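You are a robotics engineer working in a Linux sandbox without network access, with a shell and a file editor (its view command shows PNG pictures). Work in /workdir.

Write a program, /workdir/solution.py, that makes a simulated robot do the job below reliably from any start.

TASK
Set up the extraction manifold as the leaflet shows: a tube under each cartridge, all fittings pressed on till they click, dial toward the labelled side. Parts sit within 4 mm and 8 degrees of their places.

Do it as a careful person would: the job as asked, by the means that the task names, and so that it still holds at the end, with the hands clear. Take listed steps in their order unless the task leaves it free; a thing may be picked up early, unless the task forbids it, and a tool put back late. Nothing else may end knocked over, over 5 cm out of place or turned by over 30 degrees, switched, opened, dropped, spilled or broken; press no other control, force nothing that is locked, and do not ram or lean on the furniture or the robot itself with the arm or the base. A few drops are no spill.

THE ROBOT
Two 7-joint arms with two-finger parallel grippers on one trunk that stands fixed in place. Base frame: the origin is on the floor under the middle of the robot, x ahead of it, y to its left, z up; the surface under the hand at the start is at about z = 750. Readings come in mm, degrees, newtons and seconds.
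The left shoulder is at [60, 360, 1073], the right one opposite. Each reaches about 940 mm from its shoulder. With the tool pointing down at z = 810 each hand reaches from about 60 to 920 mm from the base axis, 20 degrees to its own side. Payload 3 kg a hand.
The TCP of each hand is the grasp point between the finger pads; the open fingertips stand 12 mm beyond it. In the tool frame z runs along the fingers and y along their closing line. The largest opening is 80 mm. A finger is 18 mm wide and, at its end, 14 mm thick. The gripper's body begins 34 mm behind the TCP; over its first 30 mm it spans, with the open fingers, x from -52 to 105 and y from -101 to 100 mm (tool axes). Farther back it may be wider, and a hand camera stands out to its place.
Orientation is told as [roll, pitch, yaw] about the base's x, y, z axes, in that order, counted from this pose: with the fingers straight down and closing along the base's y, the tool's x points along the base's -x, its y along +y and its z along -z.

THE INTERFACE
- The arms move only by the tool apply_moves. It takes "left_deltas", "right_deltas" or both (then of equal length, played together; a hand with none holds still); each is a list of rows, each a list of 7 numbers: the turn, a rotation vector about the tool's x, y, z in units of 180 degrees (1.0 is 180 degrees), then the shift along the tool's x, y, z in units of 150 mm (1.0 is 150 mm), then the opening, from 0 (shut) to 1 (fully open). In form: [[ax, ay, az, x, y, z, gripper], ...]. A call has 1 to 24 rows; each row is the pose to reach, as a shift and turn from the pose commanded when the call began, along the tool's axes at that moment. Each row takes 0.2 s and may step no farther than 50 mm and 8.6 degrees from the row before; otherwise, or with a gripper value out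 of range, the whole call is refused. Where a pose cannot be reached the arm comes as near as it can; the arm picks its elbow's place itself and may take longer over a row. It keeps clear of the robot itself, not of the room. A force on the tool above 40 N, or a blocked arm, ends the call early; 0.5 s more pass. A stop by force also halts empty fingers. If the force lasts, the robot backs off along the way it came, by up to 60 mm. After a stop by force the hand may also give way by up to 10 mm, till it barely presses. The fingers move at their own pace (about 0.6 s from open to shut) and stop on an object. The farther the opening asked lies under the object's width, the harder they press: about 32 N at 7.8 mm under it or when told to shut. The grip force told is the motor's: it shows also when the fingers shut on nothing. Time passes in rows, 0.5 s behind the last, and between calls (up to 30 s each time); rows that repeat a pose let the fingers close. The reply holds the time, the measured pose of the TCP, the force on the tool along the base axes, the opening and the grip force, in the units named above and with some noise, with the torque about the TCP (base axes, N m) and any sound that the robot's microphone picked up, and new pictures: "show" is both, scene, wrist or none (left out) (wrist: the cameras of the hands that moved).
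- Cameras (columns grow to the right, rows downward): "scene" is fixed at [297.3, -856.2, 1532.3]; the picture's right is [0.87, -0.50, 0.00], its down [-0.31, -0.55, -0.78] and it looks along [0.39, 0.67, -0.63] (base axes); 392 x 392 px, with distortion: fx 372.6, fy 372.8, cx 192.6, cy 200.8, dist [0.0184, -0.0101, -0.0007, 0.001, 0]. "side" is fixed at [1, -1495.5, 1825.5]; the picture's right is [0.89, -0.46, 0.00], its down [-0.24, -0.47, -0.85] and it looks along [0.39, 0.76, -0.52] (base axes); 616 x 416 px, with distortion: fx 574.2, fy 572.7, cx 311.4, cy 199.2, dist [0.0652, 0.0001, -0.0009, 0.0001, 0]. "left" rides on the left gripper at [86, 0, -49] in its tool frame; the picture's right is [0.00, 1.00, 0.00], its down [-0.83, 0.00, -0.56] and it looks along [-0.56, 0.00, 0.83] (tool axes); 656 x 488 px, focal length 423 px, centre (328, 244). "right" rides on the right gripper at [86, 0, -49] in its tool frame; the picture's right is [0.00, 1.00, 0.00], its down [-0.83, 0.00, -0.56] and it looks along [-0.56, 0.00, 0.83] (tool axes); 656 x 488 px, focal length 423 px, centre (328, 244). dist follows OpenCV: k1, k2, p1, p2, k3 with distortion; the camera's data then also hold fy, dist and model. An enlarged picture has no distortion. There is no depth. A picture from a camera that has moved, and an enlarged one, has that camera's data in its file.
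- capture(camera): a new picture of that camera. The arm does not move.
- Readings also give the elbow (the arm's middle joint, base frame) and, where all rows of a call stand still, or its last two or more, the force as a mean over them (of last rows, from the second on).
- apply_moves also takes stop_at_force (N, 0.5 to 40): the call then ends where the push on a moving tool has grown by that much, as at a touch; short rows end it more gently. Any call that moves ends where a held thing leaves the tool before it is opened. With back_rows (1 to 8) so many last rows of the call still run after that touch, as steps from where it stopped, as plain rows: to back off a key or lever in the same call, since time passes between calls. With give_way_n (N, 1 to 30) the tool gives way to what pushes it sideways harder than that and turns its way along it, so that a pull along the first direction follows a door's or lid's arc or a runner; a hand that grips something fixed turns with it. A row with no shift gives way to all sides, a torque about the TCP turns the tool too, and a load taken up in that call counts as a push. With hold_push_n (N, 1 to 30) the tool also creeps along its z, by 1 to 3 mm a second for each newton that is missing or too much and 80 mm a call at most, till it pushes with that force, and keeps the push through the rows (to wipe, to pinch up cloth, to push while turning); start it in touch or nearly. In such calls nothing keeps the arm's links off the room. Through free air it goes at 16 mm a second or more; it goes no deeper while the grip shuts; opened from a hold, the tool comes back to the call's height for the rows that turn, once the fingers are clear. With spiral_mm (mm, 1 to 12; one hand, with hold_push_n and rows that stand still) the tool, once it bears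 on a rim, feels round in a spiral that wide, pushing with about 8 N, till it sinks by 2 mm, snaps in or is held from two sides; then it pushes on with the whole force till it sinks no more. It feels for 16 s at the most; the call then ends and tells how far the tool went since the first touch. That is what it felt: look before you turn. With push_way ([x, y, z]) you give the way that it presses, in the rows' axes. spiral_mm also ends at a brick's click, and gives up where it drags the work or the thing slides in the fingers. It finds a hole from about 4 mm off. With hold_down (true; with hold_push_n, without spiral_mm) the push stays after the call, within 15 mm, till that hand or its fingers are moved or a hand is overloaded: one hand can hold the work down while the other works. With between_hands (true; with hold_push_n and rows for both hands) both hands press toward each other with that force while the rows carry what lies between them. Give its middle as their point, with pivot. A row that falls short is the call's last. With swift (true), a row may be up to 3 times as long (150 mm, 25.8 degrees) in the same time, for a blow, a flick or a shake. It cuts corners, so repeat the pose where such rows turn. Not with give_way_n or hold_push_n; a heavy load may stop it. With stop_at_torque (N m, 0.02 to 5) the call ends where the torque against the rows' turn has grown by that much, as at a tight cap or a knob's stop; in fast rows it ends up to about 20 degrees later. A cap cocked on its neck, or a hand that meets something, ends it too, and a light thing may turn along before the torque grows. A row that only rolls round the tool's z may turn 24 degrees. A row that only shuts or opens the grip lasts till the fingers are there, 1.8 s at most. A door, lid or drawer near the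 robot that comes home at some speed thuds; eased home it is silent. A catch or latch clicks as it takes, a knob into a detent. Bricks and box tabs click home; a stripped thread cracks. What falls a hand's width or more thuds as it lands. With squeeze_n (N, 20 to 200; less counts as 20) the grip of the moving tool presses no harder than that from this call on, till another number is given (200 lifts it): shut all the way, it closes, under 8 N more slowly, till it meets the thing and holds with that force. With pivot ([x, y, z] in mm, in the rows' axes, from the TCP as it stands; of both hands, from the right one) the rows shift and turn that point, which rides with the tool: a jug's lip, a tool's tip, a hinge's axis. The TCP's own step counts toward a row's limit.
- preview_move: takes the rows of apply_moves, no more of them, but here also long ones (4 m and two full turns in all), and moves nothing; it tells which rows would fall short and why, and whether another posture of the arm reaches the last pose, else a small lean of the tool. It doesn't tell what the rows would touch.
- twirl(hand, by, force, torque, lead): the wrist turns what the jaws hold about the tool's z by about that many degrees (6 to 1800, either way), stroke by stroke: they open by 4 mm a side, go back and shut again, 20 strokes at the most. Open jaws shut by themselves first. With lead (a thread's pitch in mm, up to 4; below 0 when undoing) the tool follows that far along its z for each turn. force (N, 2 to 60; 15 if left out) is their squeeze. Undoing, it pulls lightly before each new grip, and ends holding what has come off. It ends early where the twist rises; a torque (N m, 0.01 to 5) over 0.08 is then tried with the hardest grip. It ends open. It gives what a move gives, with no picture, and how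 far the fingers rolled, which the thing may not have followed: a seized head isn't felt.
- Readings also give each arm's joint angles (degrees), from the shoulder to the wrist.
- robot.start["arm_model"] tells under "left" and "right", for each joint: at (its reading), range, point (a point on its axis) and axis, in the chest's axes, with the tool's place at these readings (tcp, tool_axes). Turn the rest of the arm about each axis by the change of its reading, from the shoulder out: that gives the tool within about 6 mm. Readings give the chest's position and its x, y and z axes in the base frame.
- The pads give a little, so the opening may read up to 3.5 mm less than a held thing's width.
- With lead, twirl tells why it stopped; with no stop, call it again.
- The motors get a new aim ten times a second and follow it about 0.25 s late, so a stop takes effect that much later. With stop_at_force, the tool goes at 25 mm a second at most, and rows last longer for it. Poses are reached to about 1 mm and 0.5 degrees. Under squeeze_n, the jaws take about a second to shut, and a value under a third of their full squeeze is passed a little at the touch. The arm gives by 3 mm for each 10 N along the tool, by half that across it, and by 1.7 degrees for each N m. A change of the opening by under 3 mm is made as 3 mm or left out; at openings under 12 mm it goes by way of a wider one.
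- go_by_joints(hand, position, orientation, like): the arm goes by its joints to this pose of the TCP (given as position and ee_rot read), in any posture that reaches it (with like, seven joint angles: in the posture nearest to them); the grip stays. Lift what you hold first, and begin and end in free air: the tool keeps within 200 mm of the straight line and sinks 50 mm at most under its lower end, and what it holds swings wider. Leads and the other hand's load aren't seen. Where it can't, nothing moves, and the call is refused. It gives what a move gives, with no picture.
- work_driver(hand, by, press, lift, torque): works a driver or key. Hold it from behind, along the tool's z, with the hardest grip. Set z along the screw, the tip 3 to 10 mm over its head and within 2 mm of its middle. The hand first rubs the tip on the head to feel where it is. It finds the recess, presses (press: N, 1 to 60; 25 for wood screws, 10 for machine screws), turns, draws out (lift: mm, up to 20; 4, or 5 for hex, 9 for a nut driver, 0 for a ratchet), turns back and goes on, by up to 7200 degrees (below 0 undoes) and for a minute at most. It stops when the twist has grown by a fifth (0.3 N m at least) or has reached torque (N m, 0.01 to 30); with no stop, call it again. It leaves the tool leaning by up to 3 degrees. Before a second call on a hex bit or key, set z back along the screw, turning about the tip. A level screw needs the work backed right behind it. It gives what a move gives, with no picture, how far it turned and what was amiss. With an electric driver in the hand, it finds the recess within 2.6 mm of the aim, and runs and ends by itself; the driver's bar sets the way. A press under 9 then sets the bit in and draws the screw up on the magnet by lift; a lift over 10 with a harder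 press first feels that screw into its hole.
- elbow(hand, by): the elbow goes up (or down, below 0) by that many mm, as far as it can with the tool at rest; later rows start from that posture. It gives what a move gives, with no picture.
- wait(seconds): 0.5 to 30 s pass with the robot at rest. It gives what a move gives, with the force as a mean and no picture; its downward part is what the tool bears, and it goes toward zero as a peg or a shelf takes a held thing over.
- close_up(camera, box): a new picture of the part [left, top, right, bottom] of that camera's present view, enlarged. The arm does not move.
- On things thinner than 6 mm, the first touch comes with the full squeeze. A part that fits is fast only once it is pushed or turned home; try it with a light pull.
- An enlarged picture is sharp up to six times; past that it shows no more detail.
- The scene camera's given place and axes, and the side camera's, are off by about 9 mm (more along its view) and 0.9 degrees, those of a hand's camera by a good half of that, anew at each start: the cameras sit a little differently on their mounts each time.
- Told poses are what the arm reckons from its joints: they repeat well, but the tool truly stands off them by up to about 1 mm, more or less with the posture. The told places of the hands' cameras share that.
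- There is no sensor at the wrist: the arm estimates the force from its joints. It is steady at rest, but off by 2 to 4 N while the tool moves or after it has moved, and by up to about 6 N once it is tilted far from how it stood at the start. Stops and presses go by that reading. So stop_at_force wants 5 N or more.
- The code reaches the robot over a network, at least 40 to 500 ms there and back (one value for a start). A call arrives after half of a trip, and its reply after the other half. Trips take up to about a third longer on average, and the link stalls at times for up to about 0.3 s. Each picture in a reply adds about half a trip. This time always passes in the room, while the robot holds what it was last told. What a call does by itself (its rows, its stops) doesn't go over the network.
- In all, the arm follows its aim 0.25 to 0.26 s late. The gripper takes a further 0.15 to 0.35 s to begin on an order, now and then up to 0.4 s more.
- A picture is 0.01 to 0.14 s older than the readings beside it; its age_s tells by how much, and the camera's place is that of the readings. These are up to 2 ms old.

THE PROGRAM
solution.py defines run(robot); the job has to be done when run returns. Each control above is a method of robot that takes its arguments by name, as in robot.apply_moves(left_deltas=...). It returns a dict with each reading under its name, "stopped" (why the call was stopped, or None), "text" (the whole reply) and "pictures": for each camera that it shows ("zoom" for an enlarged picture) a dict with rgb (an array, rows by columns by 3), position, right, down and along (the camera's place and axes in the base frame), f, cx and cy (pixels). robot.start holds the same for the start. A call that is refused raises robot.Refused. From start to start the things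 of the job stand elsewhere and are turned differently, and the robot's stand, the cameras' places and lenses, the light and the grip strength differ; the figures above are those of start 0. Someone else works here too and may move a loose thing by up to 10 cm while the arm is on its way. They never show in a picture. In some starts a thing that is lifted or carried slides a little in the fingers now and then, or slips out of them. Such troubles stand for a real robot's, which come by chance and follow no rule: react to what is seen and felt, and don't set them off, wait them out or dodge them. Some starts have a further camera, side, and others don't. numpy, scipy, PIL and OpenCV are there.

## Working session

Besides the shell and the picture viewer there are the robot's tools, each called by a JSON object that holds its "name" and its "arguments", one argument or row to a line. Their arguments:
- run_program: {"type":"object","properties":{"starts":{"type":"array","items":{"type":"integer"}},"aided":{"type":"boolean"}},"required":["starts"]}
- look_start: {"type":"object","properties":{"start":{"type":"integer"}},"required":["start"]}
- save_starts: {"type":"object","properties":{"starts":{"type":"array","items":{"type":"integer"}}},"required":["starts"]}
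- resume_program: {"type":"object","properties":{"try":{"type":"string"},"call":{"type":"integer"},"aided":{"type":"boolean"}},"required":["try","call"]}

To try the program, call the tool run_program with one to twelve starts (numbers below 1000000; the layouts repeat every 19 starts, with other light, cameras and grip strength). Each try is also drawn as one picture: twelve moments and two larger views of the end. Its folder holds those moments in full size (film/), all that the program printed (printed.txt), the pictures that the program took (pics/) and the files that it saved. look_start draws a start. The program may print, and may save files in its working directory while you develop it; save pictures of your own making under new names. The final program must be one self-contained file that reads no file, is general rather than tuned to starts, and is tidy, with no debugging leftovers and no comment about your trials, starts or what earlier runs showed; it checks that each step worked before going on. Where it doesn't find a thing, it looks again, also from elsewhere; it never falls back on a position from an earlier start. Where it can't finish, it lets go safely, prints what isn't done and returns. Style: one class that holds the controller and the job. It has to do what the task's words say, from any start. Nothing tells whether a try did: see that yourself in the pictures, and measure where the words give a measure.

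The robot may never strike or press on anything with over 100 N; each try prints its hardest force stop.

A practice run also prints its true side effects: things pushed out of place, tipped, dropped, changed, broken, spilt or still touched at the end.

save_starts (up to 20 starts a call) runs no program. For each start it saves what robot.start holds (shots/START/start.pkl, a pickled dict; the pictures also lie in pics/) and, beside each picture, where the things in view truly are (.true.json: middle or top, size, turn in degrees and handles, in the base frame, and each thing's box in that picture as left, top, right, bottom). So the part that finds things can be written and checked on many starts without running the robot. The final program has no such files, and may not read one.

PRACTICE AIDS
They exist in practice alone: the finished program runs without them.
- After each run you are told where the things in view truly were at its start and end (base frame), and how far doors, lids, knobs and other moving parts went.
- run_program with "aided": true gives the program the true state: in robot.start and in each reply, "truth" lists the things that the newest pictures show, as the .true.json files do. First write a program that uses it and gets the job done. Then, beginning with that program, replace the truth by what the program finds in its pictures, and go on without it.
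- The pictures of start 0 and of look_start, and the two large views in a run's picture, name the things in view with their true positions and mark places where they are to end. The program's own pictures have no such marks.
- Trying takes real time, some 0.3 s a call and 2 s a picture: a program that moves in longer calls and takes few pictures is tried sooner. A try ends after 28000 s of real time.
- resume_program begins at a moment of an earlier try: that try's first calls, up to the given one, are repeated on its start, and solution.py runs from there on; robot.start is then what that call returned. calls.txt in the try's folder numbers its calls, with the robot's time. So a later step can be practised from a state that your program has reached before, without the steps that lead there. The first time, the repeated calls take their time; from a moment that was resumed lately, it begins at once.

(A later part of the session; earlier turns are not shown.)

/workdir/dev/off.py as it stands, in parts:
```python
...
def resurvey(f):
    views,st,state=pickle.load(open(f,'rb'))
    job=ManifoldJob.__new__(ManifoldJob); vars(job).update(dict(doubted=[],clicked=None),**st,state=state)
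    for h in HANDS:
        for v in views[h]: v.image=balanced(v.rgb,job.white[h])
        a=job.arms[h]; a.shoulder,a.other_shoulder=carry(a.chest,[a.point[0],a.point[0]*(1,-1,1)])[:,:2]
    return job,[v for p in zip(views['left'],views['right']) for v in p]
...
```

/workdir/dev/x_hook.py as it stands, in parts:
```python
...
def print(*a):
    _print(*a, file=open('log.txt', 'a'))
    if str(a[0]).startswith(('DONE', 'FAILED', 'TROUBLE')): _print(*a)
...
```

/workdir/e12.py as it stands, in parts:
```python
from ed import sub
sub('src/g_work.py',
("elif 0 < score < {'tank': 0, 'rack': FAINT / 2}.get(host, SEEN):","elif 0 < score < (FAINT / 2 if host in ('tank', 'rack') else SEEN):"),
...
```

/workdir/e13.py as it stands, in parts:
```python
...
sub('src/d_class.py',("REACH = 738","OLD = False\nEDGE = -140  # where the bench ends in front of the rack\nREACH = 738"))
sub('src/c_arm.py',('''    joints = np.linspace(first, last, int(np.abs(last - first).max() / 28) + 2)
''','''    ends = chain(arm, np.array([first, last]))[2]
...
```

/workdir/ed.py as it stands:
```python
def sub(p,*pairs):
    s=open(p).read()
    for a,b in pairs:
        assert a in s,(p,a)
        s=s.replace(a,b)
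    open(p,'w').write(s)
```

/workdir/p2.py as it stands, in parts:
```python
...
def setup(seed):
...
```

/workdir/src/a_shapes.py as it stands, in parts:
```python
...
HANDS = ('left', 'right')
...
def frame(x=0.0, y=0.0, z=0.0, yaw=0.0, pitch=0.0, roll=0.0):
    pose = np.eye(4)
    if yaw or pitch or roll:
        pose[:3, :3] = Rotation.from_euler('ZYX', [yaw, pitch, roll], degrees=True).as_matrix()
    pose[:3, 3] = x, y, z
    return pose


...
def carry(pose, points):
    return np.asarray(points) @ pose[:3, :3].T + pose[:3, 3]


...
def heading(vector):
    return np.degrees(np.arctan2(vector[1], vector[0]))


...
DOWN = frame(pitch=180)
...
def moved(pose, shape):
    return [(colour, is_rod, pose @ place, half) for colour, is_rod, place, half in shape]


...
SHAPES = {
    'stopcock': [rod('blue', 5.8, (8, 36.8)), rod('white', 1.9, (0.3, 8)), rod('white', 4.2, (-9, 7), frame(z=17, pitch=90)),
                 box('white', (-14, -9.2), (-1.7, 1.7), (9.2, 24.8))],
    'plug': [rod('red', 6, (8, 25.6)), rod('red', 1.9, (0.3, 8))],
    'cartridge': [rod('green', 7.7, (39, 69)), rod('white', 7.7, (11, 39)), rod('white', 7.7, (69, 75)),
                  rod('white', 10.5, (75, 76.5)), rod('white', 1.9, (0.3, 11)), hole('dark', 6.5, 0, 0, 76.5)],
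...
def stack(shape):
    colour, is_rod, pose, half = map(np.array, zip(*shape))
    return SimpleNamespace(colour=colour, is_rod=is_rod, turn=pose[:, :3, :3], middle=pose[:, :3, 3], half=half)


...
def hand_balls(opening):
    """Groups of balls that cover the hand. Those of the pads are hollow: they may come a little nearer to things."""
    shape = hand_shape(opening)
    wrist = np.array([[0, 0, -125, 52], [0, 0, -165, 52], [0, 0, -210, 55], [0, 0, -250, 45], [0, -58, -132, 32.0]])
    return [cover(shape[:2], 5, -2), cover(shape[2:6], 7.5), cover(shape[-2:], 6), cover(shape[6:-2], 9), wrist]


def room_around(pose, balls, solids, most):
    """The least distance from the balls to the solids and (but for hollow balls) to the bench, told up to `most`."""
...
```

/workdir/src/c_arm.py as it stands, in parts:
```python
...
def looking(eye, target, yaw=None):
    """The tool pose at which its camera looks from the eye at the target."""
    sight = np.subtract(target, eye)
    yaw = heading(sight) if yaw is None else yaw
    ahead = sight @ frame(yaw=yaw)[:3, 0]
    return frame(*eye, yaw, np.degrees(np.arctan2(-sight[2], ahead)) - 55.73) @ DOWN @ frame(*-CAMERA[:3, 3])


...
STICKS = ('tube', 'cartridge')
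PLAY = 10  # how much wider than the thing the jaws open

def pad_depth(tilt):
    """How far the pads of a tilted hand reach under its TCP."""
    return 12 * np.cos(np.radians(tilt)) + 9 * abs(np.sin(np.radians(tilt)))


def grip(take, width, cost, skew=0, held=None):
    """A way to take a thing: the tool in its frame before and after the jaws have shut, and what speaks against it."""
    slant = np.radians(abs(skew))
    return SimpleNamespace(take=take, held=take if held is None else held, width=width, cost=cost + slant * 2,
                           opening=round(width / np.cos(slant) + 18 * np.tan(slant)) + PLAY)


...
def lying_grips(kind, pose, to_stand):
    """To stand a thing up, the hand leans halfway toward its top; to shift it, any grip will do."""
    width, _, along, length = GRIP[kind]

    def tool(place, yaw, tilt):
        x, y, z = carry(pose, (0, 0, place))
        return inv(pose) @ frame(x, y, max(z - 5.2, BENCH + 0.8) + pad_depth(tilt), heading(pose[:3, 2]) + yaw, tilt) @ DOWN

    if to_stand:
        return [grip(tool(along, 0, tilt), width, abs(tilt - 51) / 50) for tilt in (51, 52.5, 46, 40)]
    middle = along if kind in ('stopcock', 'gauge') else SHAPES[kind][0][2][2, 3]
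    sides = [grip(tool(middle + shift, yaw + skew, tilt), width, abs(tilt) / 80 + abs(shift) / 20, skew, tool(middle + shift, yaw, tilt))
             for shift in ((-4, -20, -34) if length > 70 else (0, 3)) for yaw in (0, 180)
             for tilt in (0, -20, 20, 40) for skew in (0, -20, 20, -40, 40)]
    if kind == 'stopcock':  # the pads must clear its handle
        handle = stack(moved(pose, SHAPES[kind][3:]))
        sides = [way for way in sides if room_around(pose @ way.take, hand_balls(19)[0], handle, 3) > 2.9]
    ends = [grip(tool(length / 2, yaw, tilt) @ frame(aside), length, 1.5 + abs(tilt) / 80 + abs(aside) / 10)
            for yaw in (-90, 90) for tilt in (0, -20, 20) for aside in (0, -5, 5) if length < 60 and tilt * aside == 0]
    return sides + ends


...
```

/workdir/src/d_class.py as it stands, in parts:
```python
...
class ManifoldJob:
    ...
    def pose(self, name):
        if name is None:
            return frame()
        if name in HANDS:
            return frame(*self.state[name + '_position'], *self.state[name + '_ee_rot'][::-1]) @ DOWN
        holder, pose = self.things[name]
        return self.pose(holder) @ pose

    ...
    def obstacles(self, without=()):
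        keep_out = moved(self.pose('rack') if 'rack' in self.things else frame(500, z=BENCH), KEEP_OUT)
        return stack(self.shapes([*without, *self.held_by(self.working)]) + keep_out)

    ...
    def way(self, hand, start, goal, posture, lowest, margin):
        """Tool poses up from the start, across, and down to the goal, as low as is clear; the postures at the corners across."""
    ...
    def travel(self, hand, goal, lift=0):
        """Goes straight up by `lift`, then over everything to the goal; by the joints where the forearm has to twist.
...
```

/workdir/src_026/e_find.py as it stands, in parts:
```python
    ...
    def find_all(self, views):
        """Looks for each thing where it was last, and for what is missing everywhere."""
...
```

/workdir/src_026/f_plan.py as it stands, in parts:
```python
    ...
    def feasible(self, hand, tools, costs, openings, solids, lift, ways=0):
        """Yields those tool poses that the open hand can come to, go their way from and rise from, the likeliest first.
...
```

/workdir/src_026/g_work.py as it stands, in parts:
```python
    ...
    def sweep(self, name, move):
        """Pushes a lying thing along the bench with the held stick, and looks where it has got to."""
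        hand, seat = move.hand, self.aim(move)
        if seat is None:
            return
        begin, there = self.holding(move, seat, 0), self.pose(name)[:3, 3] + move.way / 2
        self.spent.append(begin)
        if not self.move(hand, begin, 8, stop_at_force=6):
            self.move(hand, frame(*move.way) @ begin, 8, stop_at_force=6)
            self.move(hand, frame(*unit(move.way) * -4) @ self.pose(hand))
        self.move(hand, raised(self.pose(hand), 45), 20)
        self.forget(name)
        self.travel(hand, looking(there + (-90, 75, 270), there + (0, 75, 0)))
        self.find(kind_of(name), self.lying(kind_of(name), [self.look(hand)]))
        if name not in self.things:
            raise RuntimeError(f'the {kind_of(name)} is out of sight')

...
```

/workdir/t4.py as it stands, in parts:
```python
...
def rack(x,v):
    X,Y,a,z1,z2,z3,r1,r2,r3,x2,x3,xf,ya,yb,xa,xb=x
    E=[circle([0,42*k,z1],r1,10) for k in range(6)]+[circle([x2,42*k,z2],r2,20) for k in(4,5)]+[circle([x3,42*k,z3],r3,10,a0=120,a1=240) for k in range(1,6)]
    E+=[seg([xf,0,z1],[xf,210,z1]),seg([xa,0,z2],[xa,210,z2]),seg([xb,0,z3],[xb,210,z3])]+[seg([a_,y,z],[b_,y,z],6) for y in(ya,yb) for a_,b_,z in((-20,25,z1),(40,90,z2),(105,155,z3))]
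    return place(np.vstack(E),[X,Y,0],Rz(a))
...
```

```bash
cd /workdir && export OMP_NUM_THREADS=1 && cat > p3.py <<'E'
exec(open('/workdir/p2.py').read().split("def case")[0])
def gg(pose,higher=(0,5,9),rolls=(0,-15,15,-28,28),tilts=(0,-12,12,-24,24,36),yaws=range(0,360,10)):
    x,y,z=carry(pose,(0,0,45)); out=[]
    for yaw,tilt,roll,h in itertools.product(yaws,tilts,rolls,higher):
        T=frame(x,y,z-8+h+pad_depth(tilt)+0*abs(roll),heading(pose[:3,2])+yaw,tilt,roll)@DOWN
        out.append((T,(yaw,tilt,roll,h)))
    return out
for seed in range(int(sys.argv[1]),int(sys.argv[2])):
    job,s,x,y,level=setup(seed); p=job.pose('gauge 1'); solids=job.obstacles(['gauge 1'])
    stem=stack(moved(p,SHAPES['gauge'][:3]))
    G=[g for g in gg(p) if room_around(g[0],hand_balls(50)[0],stem,3)>2.9]
    res=[]
    for h in HANDS:
        f=list(job.feasible(h,np.array([g[0] for g in G]),np.array([abs(g[1][1])/40+abs(g[1][2])/20+g[1][3]/8 for g in G]),50,solids,10))
        res.append('%s %d %s'%(h[0],len(f),[G[k][1] for k,_,_ in f[:2]]))
    print(seed,'%.0f,%.0f,%.0f'%(x,y,level),*res,flush=True)
E
(timeout 550 python p3.py 0 20 > a.txt & timeout 550 python p3.py 20 40 > b.txt; wait); cat a.txt b.txt
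```

```text
0 160,6,44 l 118 [(20, -12, 0, 0), (200, 12, 0, 0)] r 113 [(200, 12, 0, 0), (20, -12, 0, 0)]
1 170,-289,0 l 0 [] r 0 []
2 112,41,44 l 748 [(230, 0, 0, 0), (220, 0, 0, 0)] r 448 [(30, 0, 0, 0), (40, 0, 0, 0)]
3 153,-8,44 l 139 [(340, 0, 0, 0), (330, 0, 0, 0)] r 75 [(230, 12, 0, 0), (50, -12, 0, 0)]
4 136,-59,0 l 0 [] r 0 []
5 191,-107,0 l 0 [] r 0 []
6 156,9,44 l 38 [(170, 36, 0, 0), (160, 36, 0, 0)] r 95 [(40, -12, 0, 0), (30, -12, 0, 0)]
7 176,-169,0 l 0 [] r 0 []
8 183,-149,0 l 0 [] r 0 []
9 68,28,34 l 144 [(310, 0, 0, 0), (130, 0, 0, 0)] r 144 [(130, 0, 0, 0), (310, 0, 0, 0)]
10 103,13,44 l 657 [(130, 0, 0, 0), (140, 0, 0, 0)] r 348 [(230, -12, 0, 0), (220, -12, 0, 0)]
11 185,-52,0 l 0 [] r 0 []
12 182,-178,0 l 0 [] r 0 []
13 183,-124,0 l 0 [] r 0 []
14 99,108,44 l 916 [(230, 0, 0, 0), (310, 0, 0, 0)] r 590 [(50, 0, 0, 0), (40, 0, 0, 0)]
15 197,-146,0 l 0 [] r 0 []
16 119,17,44 l 456 [(210, 0, 0, 0), (220, 0, 0, 0)] r 417 [(10, 0, 0, 0), (0, 0, 0, 0)]
17 112,-48,0 l 1 [(200, -12, 15, 9)] r 0 []
18 183,-122,0 l 0 [] r 0 []
19 180,-175,0 l 0 [] r 0 []
20 159,-14,44 l 111 [(180, -24, 0, 0), (190, -24, 0, 0)] r 103 [(0, 24, 0, 0), (10, 24, 0, 0)]
21 65,8,34 l 117 [(0, -24, 0, 0), (180, 24, 0, 0)] r 92 [(180, 24, 0, 0), (0, -24, 0, 0)]
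22 70,40,34 l 280 [(320, 0, 0, 0), (330, 0, 0, 0)] r 164 [(350, -12, 0, 0), (150, 12, 0, 0)]
23 162,-62,0 l 0 [] r 0 []
24 125,26,44 l 370 [(350, 0, 0, 0), (340, 0, 0, 0)] r 445 [(140, 0, 0, 0), (130, 0, 0, 0)]
25 112,1,44 l 357 [(30, 0, 0, 0), (40, 0, 0, 0)] r 330 [(50, 0, 0, 0), (40, 0, 0, 0)]
26 117,-1,44 l 280 [(50, 0, 0, 0), (40, 0, 0, 0)] r 244 [(220, 12, 0, 0), (210, 12, 0, 0)]
27 173,-41,0 l 0 [] r 0 []
28 39,-206,0 l 1 [(60, -24, 28, 9)] r 0 []
29 126,-15,44 l 12 [(230, 0, 15, 9), (220, -12, 15, 9)] r 11 [(220, -12, 0, 0), (220, -12, 0, 5)]
30 154,-0,44 l 217 [(40, 0, 0, 0), (50, 0, 0, 0)] r 206 [(130, 0, 0, 0), (220, 0, 0, 0)]
31 144,33,44 l 370 [(310, 0, 0, 0), (320, 0, 0, 0)] r 400 [(50, 0, 0, 0), (40, 0, 0, 0)]
32 64,15,34 l 178 [(30, 0, 0, 0), (210, 0, 0, 0)] r 179 [(210, 0, 0, 0), (30, 0, 0, 0)]
33 161,-49,0 l 0 [] r 0 []
34 190,-135,0 l 0 [] r 0 []
35 153,3,44 l 2 [(110, 36, 15, 9), (120, 36, 15, 9)] r 71 [(340, -12, 0, 0), (330, -12, 0, 0)]
36 123,-7,44 l 224 [(40, -12, 0, 0), (50, -12, 0, 0)] r 252 [(170, 0, 0, 0), (160, 0, 0, 0)]
37 84,-57,0 l 2 [(150, -12, 15, 5), (150, -12, 15, 9)] r 0 []
38 164,8,44 l 174 [(40, 0, 0, 0), (50, 0, 0, 0)] r 146 [(50, 0, 0, 0), (40, 0, 0, 0)]
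39 139,-78,0 l 0 [] r 0 []
```

```bash
cd /workdir && export OMP_NUM_THREADS=1 && grep -n -B14 "does not get there" runs/027_start148/log.txt | cut -c1-170 | head -50; grep -n "MOVE\|TROUBLE" runs/027_start148/log.txt | cut -c1-150 | sed -n 8,40p
```

```text
736-   #627 t1053 r apply n5 {'stop_at_force': 10} p[579.8 210.7 810.3] F[-1.1 -1.8 -0.4] o25.5 g0  
737-   #628 t1054 r apply n1  p[579.8 210.7 810.3] F[-0.9 -1.7 -0.4] o14.4 g37  
738-   #629 t1058 r apply n14 {'swift': True} p[468.2 293.1 826.5] F[-1.4  0.1 -1.3] o14.4 g37  
739-  fit v630 cartridge 0.79 d[-0.6  0.4  0.4] r[ 0.4  0.4 -0.2]
740-   #631 t1060 r apply n4 {'stop_at_force': 6} p[468.  292.7 808.8] F[-0.1 -0.3 -0.7] o14.4 g36  
741-   #632 t1063 r apply n10 {'stop_at_force': 6} p[454.4 243.5 807.9] F[-1.5 -0.2 -1. ] o14.4 g37  
742-   #633 t1064 r apply n1  p[455.3 246.6 808.2] F[-1.4 -0.9 -0.7] o14.4 g37  
743-   #634 t1065 r apply n4  p[455.2 246.3 852.8] F[-1.1 -1.1 -2.3] o14.4 g37  
744-   #635 t1070 r apply n24 {'swift': True} p[420.2 296.3 901.4] F[-2.3 -3.4 -1.3] o14.4 g37  
745-   #636 t1072 r apply n3 {'swift': True} p[420.8 297.  903. ] F[-2.3 -1.  -2.1] o14.4 g36  
746-   #637 t1073 r apply n1 {'swift': True} p[420.9 297.2 903.6] F[-2.3 -1.  -2.2] o14.4 g37  
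747-      joints [55.4 67.3  6.5 45.1  7.5 94.4 58.6] asked [55.2 67.4  6.8 45.   7.2 94.5 58.4]
748-   #638 t1074 r go_by n0  p[385.2 257.9 832. ] F[-3.9 -2.2 -1.5] o14.4 g37  
749-   #639 t1076 r apply n7 {'swift': True} p[414.1 291.8 892.3] F[-2.6 -1.1 -1.2] o14.4 g37  
750:TROUBLE step 16 call 639 the right arm does not get there
--
785-   #675 t1142 r apply n5 {'stop_at_force': 10} p[580.6 126.9 810.6] F[-0.9  0.5  0.5] o26.2 g0  
786-   #676 t1143 r apply n1  p[580.7 126.9 810.8] F[-0.8  0.6  0.5] o14.4 g37  
787-   #677 t1147 r apply n16 {'swift': True} p[471.9 183.  828.1] F[-2.5  1.  -1.5] o14.4 g37  
788-  fit v678 cartridge 0.79 d[-0.1  0.2 -0.2] r[0.3 0.1 0. ]
789-   #679 t1149 r apply n4 {'stop_at_force': 6} p[471.9 183.  808.4] F[-1.  -0.1 -1.3] o14.4 g37  
790-   #680 t1152 r apply n10 {'stop_at_force': 6} p[458.9 232.3 809.2] F[ 0.2 -0.8 -0.9] o14.4 g37  
791-   #681 t1153 r apply n1  p[459.9 227.2 809.2] F[ 0.2 -0.3  0.1] o14.4 g37  
792-   #682 t1154 r apply n4  p[459.8 228.1 854.7] F[ 0.5 -0.6 -2.7] o14.4 g37  
793-   #683 t1160 r apply n24 {'swift': True} p[ 412.1  298.8 1034.4] F[-2.3 -1.  -0.6] o14.4 g37  
794-   #684 t1161 r apply n5 {'swift': True} p[ 419.3  311.4 1019.4] F[-1.8 -0.4 -1.5] o14.4 g37  
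795-   #685 t1163 r apply n2 {'swift': True} p[ 406.6  289.9 1044.9] F[ 0.6 -0.8 -2.1] o14.4 g37  
796-      joints [54.5 46.5  7.1 52.1  8.4 89.5 59. ] asked [54.3 46.8  7.3 51.6  8.3 89.9 59.1]
797-   #686 t1164 r go_by n0  p[ 406.9  290.8 1045.3] F[-0.6  0.  -2.5] o14.4 g37  
798-   #687 t1166 r apply n6 {'swift': True} p[ 418.1  310.1 1021.3] F[-1.7 -1.2 -0.9] o14.4 g37  
799:TROUBLE step 16 call 687 the right arm does not get there
149:MOVE call 137 t233 step 5: tube 5 left -45/-0>-66/-0 to carrier [  0. -53.   4.] cost 0.5 
167:MOVE call 154 t260 step 6: lid right 9/0>-6/-0 to tank [  0.   0. 113.] cost 0.4 
191:MOVE call 174 t295 step 7: stopcock 3 right 96/51>-33/-39 to rack [0. 0. 5.] cost 1.2 
219:MOVE call 194 t322 step 7: stopcock 3 right 14/-0>144/0 to lid [ 0. 81. 20.] cost 0.2 
231:MOVE call 204 t342 step 7: stopcock 3 right 144/-1>150/0 to lid [ 0. 81. 20.] cost 0.1 
242:MOVE call 212 t354 step 8: stopcock 4 right 116/51>14/-39 to rack [0. 0. 5.] cost 1.2 
267:MOVE call 231 t378 step 8: stopcock 4 right 15/-0>99/0 to lid [ 0. 53. 20.] cost 0.2 
287:MOVE call 247 t406 step 9: stopcock 2 left -128/51>26/-39 to rack [0. 0. 5.] cost 1.7 
318:MOVE call 270 t439 step 9: stopcock 2 left -150/0>-81/-0 to lid [ 0. 25. 20.] cost 0.3 
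337:MOVE call 285 t469 step 10: stopcock 1 left -106/51>12/-39 to rack [0. 0. 5.] cost 1.3 
362:MOVE call 304 t494 step 10: stopcock 1 left -165/0>-81/-0 to lid [  0. -25.  20.] cost 0.3 
382:MOVE call 320 t524 step 11: stopcock 5 left -115/-0>-55/-0 to rack [-67.3 -18.4   6. ] cost 1.5 
393:MOVE call 330 t542 step 11: stopcock 5 right 123/51>12/-39 to rack [0. 0. 5.] cost 1.4 
408:TROUBLE step 11 call 341 a thing has slipped out of the jaws
420:MOVE call 358 t596 step 11: stopcock 5 right 3/-0>33/-0 to rack [-67.7 -18.7   6. ] cost 4.0 
434:MOVE call 370 t618 step 11: stopcock 5 right 124/51>-28/-39 to rack [0. 0. 5.] cost 1.3 
443:TROUBLE step 11 call 377 a thing has slipped out of the jaws
455:MOVE call 394 t665 step 11: stopcock 5 left -21/46>44/-44 to rack [0. 0. 5.] cost 2.1 
466:TROUBLE step 11 call 401 the stopcock is not where it should be
477:MOVE call 417 t704 step 11: stopcock 5 right 83/51>30/-39 to rack [0. 0. 5.] cost 1.5 
508:MOVE call 440 t739 step 11: stopcock 5 right 43/-0>114/0 to lid [  0. -53.  20.] cost 0.2 
528:MOVE call 456 t767 step 12: plug 1 left -74/51>45/-39 to rack [0. 0. 5.] cost 2.0 
561:MOVE call 480 t802 step 12: plug 1 left 0/-0>-81/-0 to lid [  0. -81.  20.] cost 0.5 
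583:MOVE call 496 t832 step 13: cartridge 1 left -45/-0>-82/0 to stopcock 3 [ 0.  0. 29.] cost 0.1 
599:MOVE call 509 t855 step 14: cartridge 2 left -45/-0>-115/-0 to stopcock 4 [ 0.  0. 29.] cost 0.1 
616:MOVE call 523 t881 step 15: cartridge 5 left -166/40>15/-49 to rack [68. 42.  4.] cost 3.0 
630:TROUBLE step 15 call 533 a thing has slipped out of the jaws
645:MOVE call 552 t924 step 15: cartridge 5 right 66/0>66/-0 to stopcock 2 [ 0.  0. 29.] cost 0.2 
653:TROUBLE step 15 call 557 the cartridge is not where it should be
667:MOVE call 575 t967 step 15: cartridge 4 left 158/51>-75/-36 to rack [68. 42.  4.] cost 2.3 
706:MOVE call 603 t1006 step 15: cartridge 4 right 135/0>96/0 to stopcock 2 [ 0.  0. 29.] cost 0.4 
732:MOVE call 623 t1043 step 16: cartridge 3 right 135/0>105/-0 to rack [-43.4 208.2   2.5] cost 2.8 [-13.6 -50.7   0. ]
750:TROUBLE step 16 call 639 the right arm does not get there
```

```bash
cd /workdir && export OMP_NUM_THREADS=1 && python - <<'E'
from ed import sub
sub('src/c_arm.py',("""    middle = along if kind in ('stopcock', 'gauge') else SHAPES[kind][0][2][2, 3]
    sides = [grip(tool(middle + shift, yaw + skew, tilt), width, abs(tilt) / 80 + abs(shift) / 20, skew, tool(middle + shift, yaw, tilt))
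             for shift in ((-4, -20, -34) if length > 70 else (0, 3)) for yaw in (0, 180)
             for tilt in (0, -20, 20, 40) for skew in (0, -20, 20, -40, 40)]
    if kind == 'stopcock':  # the pads must clear its handle
        handle = stack(moved(pose, SHAPES[kind][3:]))
        sides = [way for way in sides if room_around(pose @ way.take, hand_balls(19)[0], handle, 3) > 2.9]
""","""    if kind == 'gauge':  # by its round case, from any side
        sides = [grip(tool(along, yaw, tilt), width, abs(tilt) / 80) for yaw in range(0, 360, 10) for tilt in (0, -12, 12, -24, 24, 36)]
    else:
        middle = along if kind == 'stopcock' else SHAPES[kind][0][2][2, 3]
        sides = [grip(tool(middle + shift, yaw + skew, tilt), width, abs(tilt) / 80 + abs(shift) / 20, skew, tool(middle + shift, yaw, tilt))
                 for shift in ((-4, -20, -34) if length > 70 else (0, 3)) for yaw in (0, 180)
                 for tilt in (0, -20, 20, 40) for skew in (0, -20, 20, -40, 40)]
    if kind in JUTTING:
        part = stack(moved(pose, SHAPES[kind][JUTTING[kind]]))
        sides = [way for way in sides if room_around(pose @ way.take, hand_balls(width + 7)[0], part, 3) > 2.9]
"""),("""PLAY = 10 ""","""JUTTING = {'stopcock': slice(3, 4), 'gauge': slice(3)}  # the handle and the stem, which the pads must clear
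PLAY = 10 """))
sub('src/g_work.py',("""        self.travel(hand, looking(there + (-90, 75, 270), there + (0, 75, 0)))
""","""        tools = np.array([frame(*there, yaw) @ looking((-90, side, 270), (0, side, 0)) for yaw in range(-90, 91, 30) for side in (75, -75)])
        self.travel(hand, tools[next(self.feasible(hand, tools, np.zeros(len(tools)), 30, self.obstacles(), 10), [0])[0]])
"""))
E
./mk.sh; (python p2.py 0 20 > a.txt & python p2.py 20 40 > b.txt; wait); cat a.txt b.txt | grep -v ",0 h"
```

```text
0 16 tank 108,-195 160,6,44 h-67 3 ok t3 
2 15 tank 111,-196 112,41,44 h54 3 ok t3 
3 15 tank 111,-196 153,-8,44 h-109 3 ok t3 
6 8 tank 92,-197 156,9,44 h-8 4 ok t15 
9 8 tank 92,-197 68,28,34 h-102 3 ok t2 
10 14 tank 73,-206 103,13,44 h-175 3 ok t13 
14 2 tank 111,-220 99,108,44 h23 3 ok t4 
16 10 tank 106,-202 119,17,44 h67 3 ok t4 
20 16 tank 108,-195 159,-14,44 h119 2 ok t1 
21 5 tank 105,-182 65,8,34 h-133 3 ok t2 
22 14 tank 73,-206 70,40,34 h19 3 ok t3 
24 7 tank 109,-219 125,26,44 h-65 3 ok t4 
25 9 tank 106,-186 112,1,44 h-117 3 ok t3 
26 16 tank 108,-195 117,-1,44 h-160 3 ok t3 
29 17 tank 105,-176 126,-15,44 h8 3 ok t2 
30 2 tank 111,-220 154,-0,44 h-84 3 ok t3 
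31 10 tank 106,-202 144,33,44 h-8 3 ok t3 
32 16 tank 108,-195 64,15,34 h-61 3 ok t3 
35 1 tank 97,-197 153,3,44 h59 3 ok t2 
36 7 tank 109,-219 123,-7,44 h-114 3 ok t3 
38 4 tank 104,-199 164,8,44 h-24 3 ok t3 
```

```bash
cd /workdir && export OMP_NUM_THREADS=1 && cat > p4.py <<'E'
exec(open('/workdir/p2.py').read().split("def case")[0])
def test(job):
    p=job.pose('gauge 1'); solids=job.obstacles(['gauge 1']); rack=job.pose('rack')
    x,y,z=carry(p,(0,0,45)); G=[]
    for yaw,tilt,roll,(dx,dy) in itertools.product(range(0,360,15),(0,-12,12,-24,24,36),(0,-15,15,-28,28),((0,0),(-12,0),(-8,10),(-8,-10))):
        G.append((frame(x+dx,y+dy,z+9+pad_depth(tilt)+3*abs(roll)/28,yaw,tilt,roll)@DOWN,(yaw,tilt,roll,dx,dy)))
    res=[]
    for h in HANDS:
        f=list(job.feasible(h,np.array([g[0] for g in G]),np.array([abs(g[1][1])/40+abs(g[1][2])/20 for g in G]),0,solids,10,-60*rack[:3,0]))
        res.append('%s %d %s'%(h[0],len(f),[G[k][1] for k,_,_ in f[:2]]))
    return res
for seed in range(int(sys.argv[1]),int(sys.argv[2])):
    job,s,x,y,level=setup(seed)
    if level or y<-130: continue
    print(seed,'%.0f,%.0f,%.0f'%(x,y,level),*test(job),flush=True)
if sys.argv[1]=='0':
    job,V=resurvey('runs/027_start149/survey0593.pkl'); job.find_all(V); print(149,*test(job))
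E
(timeout 550 python p4.py 0 40 > a.txt & timeout 550 python p4.py 40 80 > b.txt; wait); cat a.txt b.txt
```

```text
4 136,-59,0 l 16 [(270, -12, 0, -8, 10), (285, -12, 0, -8, 10)] r 8 [(285, -12, 0, -8, 10), (285, -12, 15, -8, 10)]
5 191,-107,0 l 0 [] r 0 []
11 185,-52,0 l 4 [(285, 0, 28, -8, 10), (270, -12, 28, -8, -10)] r 4 [(285, 0, 28, -8, 10), (285, -12, 28, -8, 10)]
13 183,-124,0 l 0 [] r 0 []
17 112,-48,0 l 23 [(285, -12, 0, -12, 0), (285, -12, 0, -8, -10)] r 4 [(285, -12, 15, -12, 0), (285, -12, 15, 0, 0)]
18 183,-122,0 l 0 [] r 0 []
23 162,-62,0 l 0 [] r 0 []
27 173,-41,0 l 0 [] r 0 []
33 161,-49,0 l 1 [(270, -12, 15, -8, 10)] r 1 [(270, -12, 15, -8, 10)]
37 84,-57,0 l 30 [(255, -12, 0, -8, 10), (270, -12, 0, -8, 10)] r 27 [(315, -12, 0, -8, 10), (300, -12, 0, -8, 10)]
39 139,-78,0 l 0 [] r 0 []
149 l 3 [(270, -12, 0, -12, 0), (270, -12, 15, 0, 0)] r 2 [(270, -12, 15, -12, 0), (270, -12, 15, 0, 0)]
40 108,-62,0 l 0 [] r 0 []
41 188,-118,0 l 0 [] r 0 []
52 129,-60,0 l 4 [(285, -12, 15, -8, 10), (270, -12, 15, -8, 10)] r 3 [(285, -12, 0, -8, 10), (285, -12, 15, -8, 10)]
54 187,-55,0 l 0 [] r 0 []
57 149,-65,0 l 0 [] r 0 []
61 196,-87,0 l 0 [] r 0 []
62 182,-124,0 l 0 [] r 0 []
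64 185,-74,0 l 0 [] r 0 []
65 185,-97,0 l 0 [] r 0 []
66 177,-42,0 l 0 [] r 0 []
70 141,-52,0 l 5 [(255, -12, 0, -8, 10), (270, -12, 0, -8, 10)] r 2 [(255, -12, 15, -8, 10), (270, -12, 15, -8, 10)]
72 157,-65,0 l 0 [] r 0 []
74 165,-44,0 l 5 [(270, -12, 15, 0, 0), (270, -12, 15, -12, 0)] r 1 [(285, -12, 28, -8, 10)]
76 171,-119,0 l 0 [] r 0 []
77 128,-59,0 l 0 [] r 2 [(270, -12, 0, -8, 10), (270, -12, 15, -8, 10)]
```

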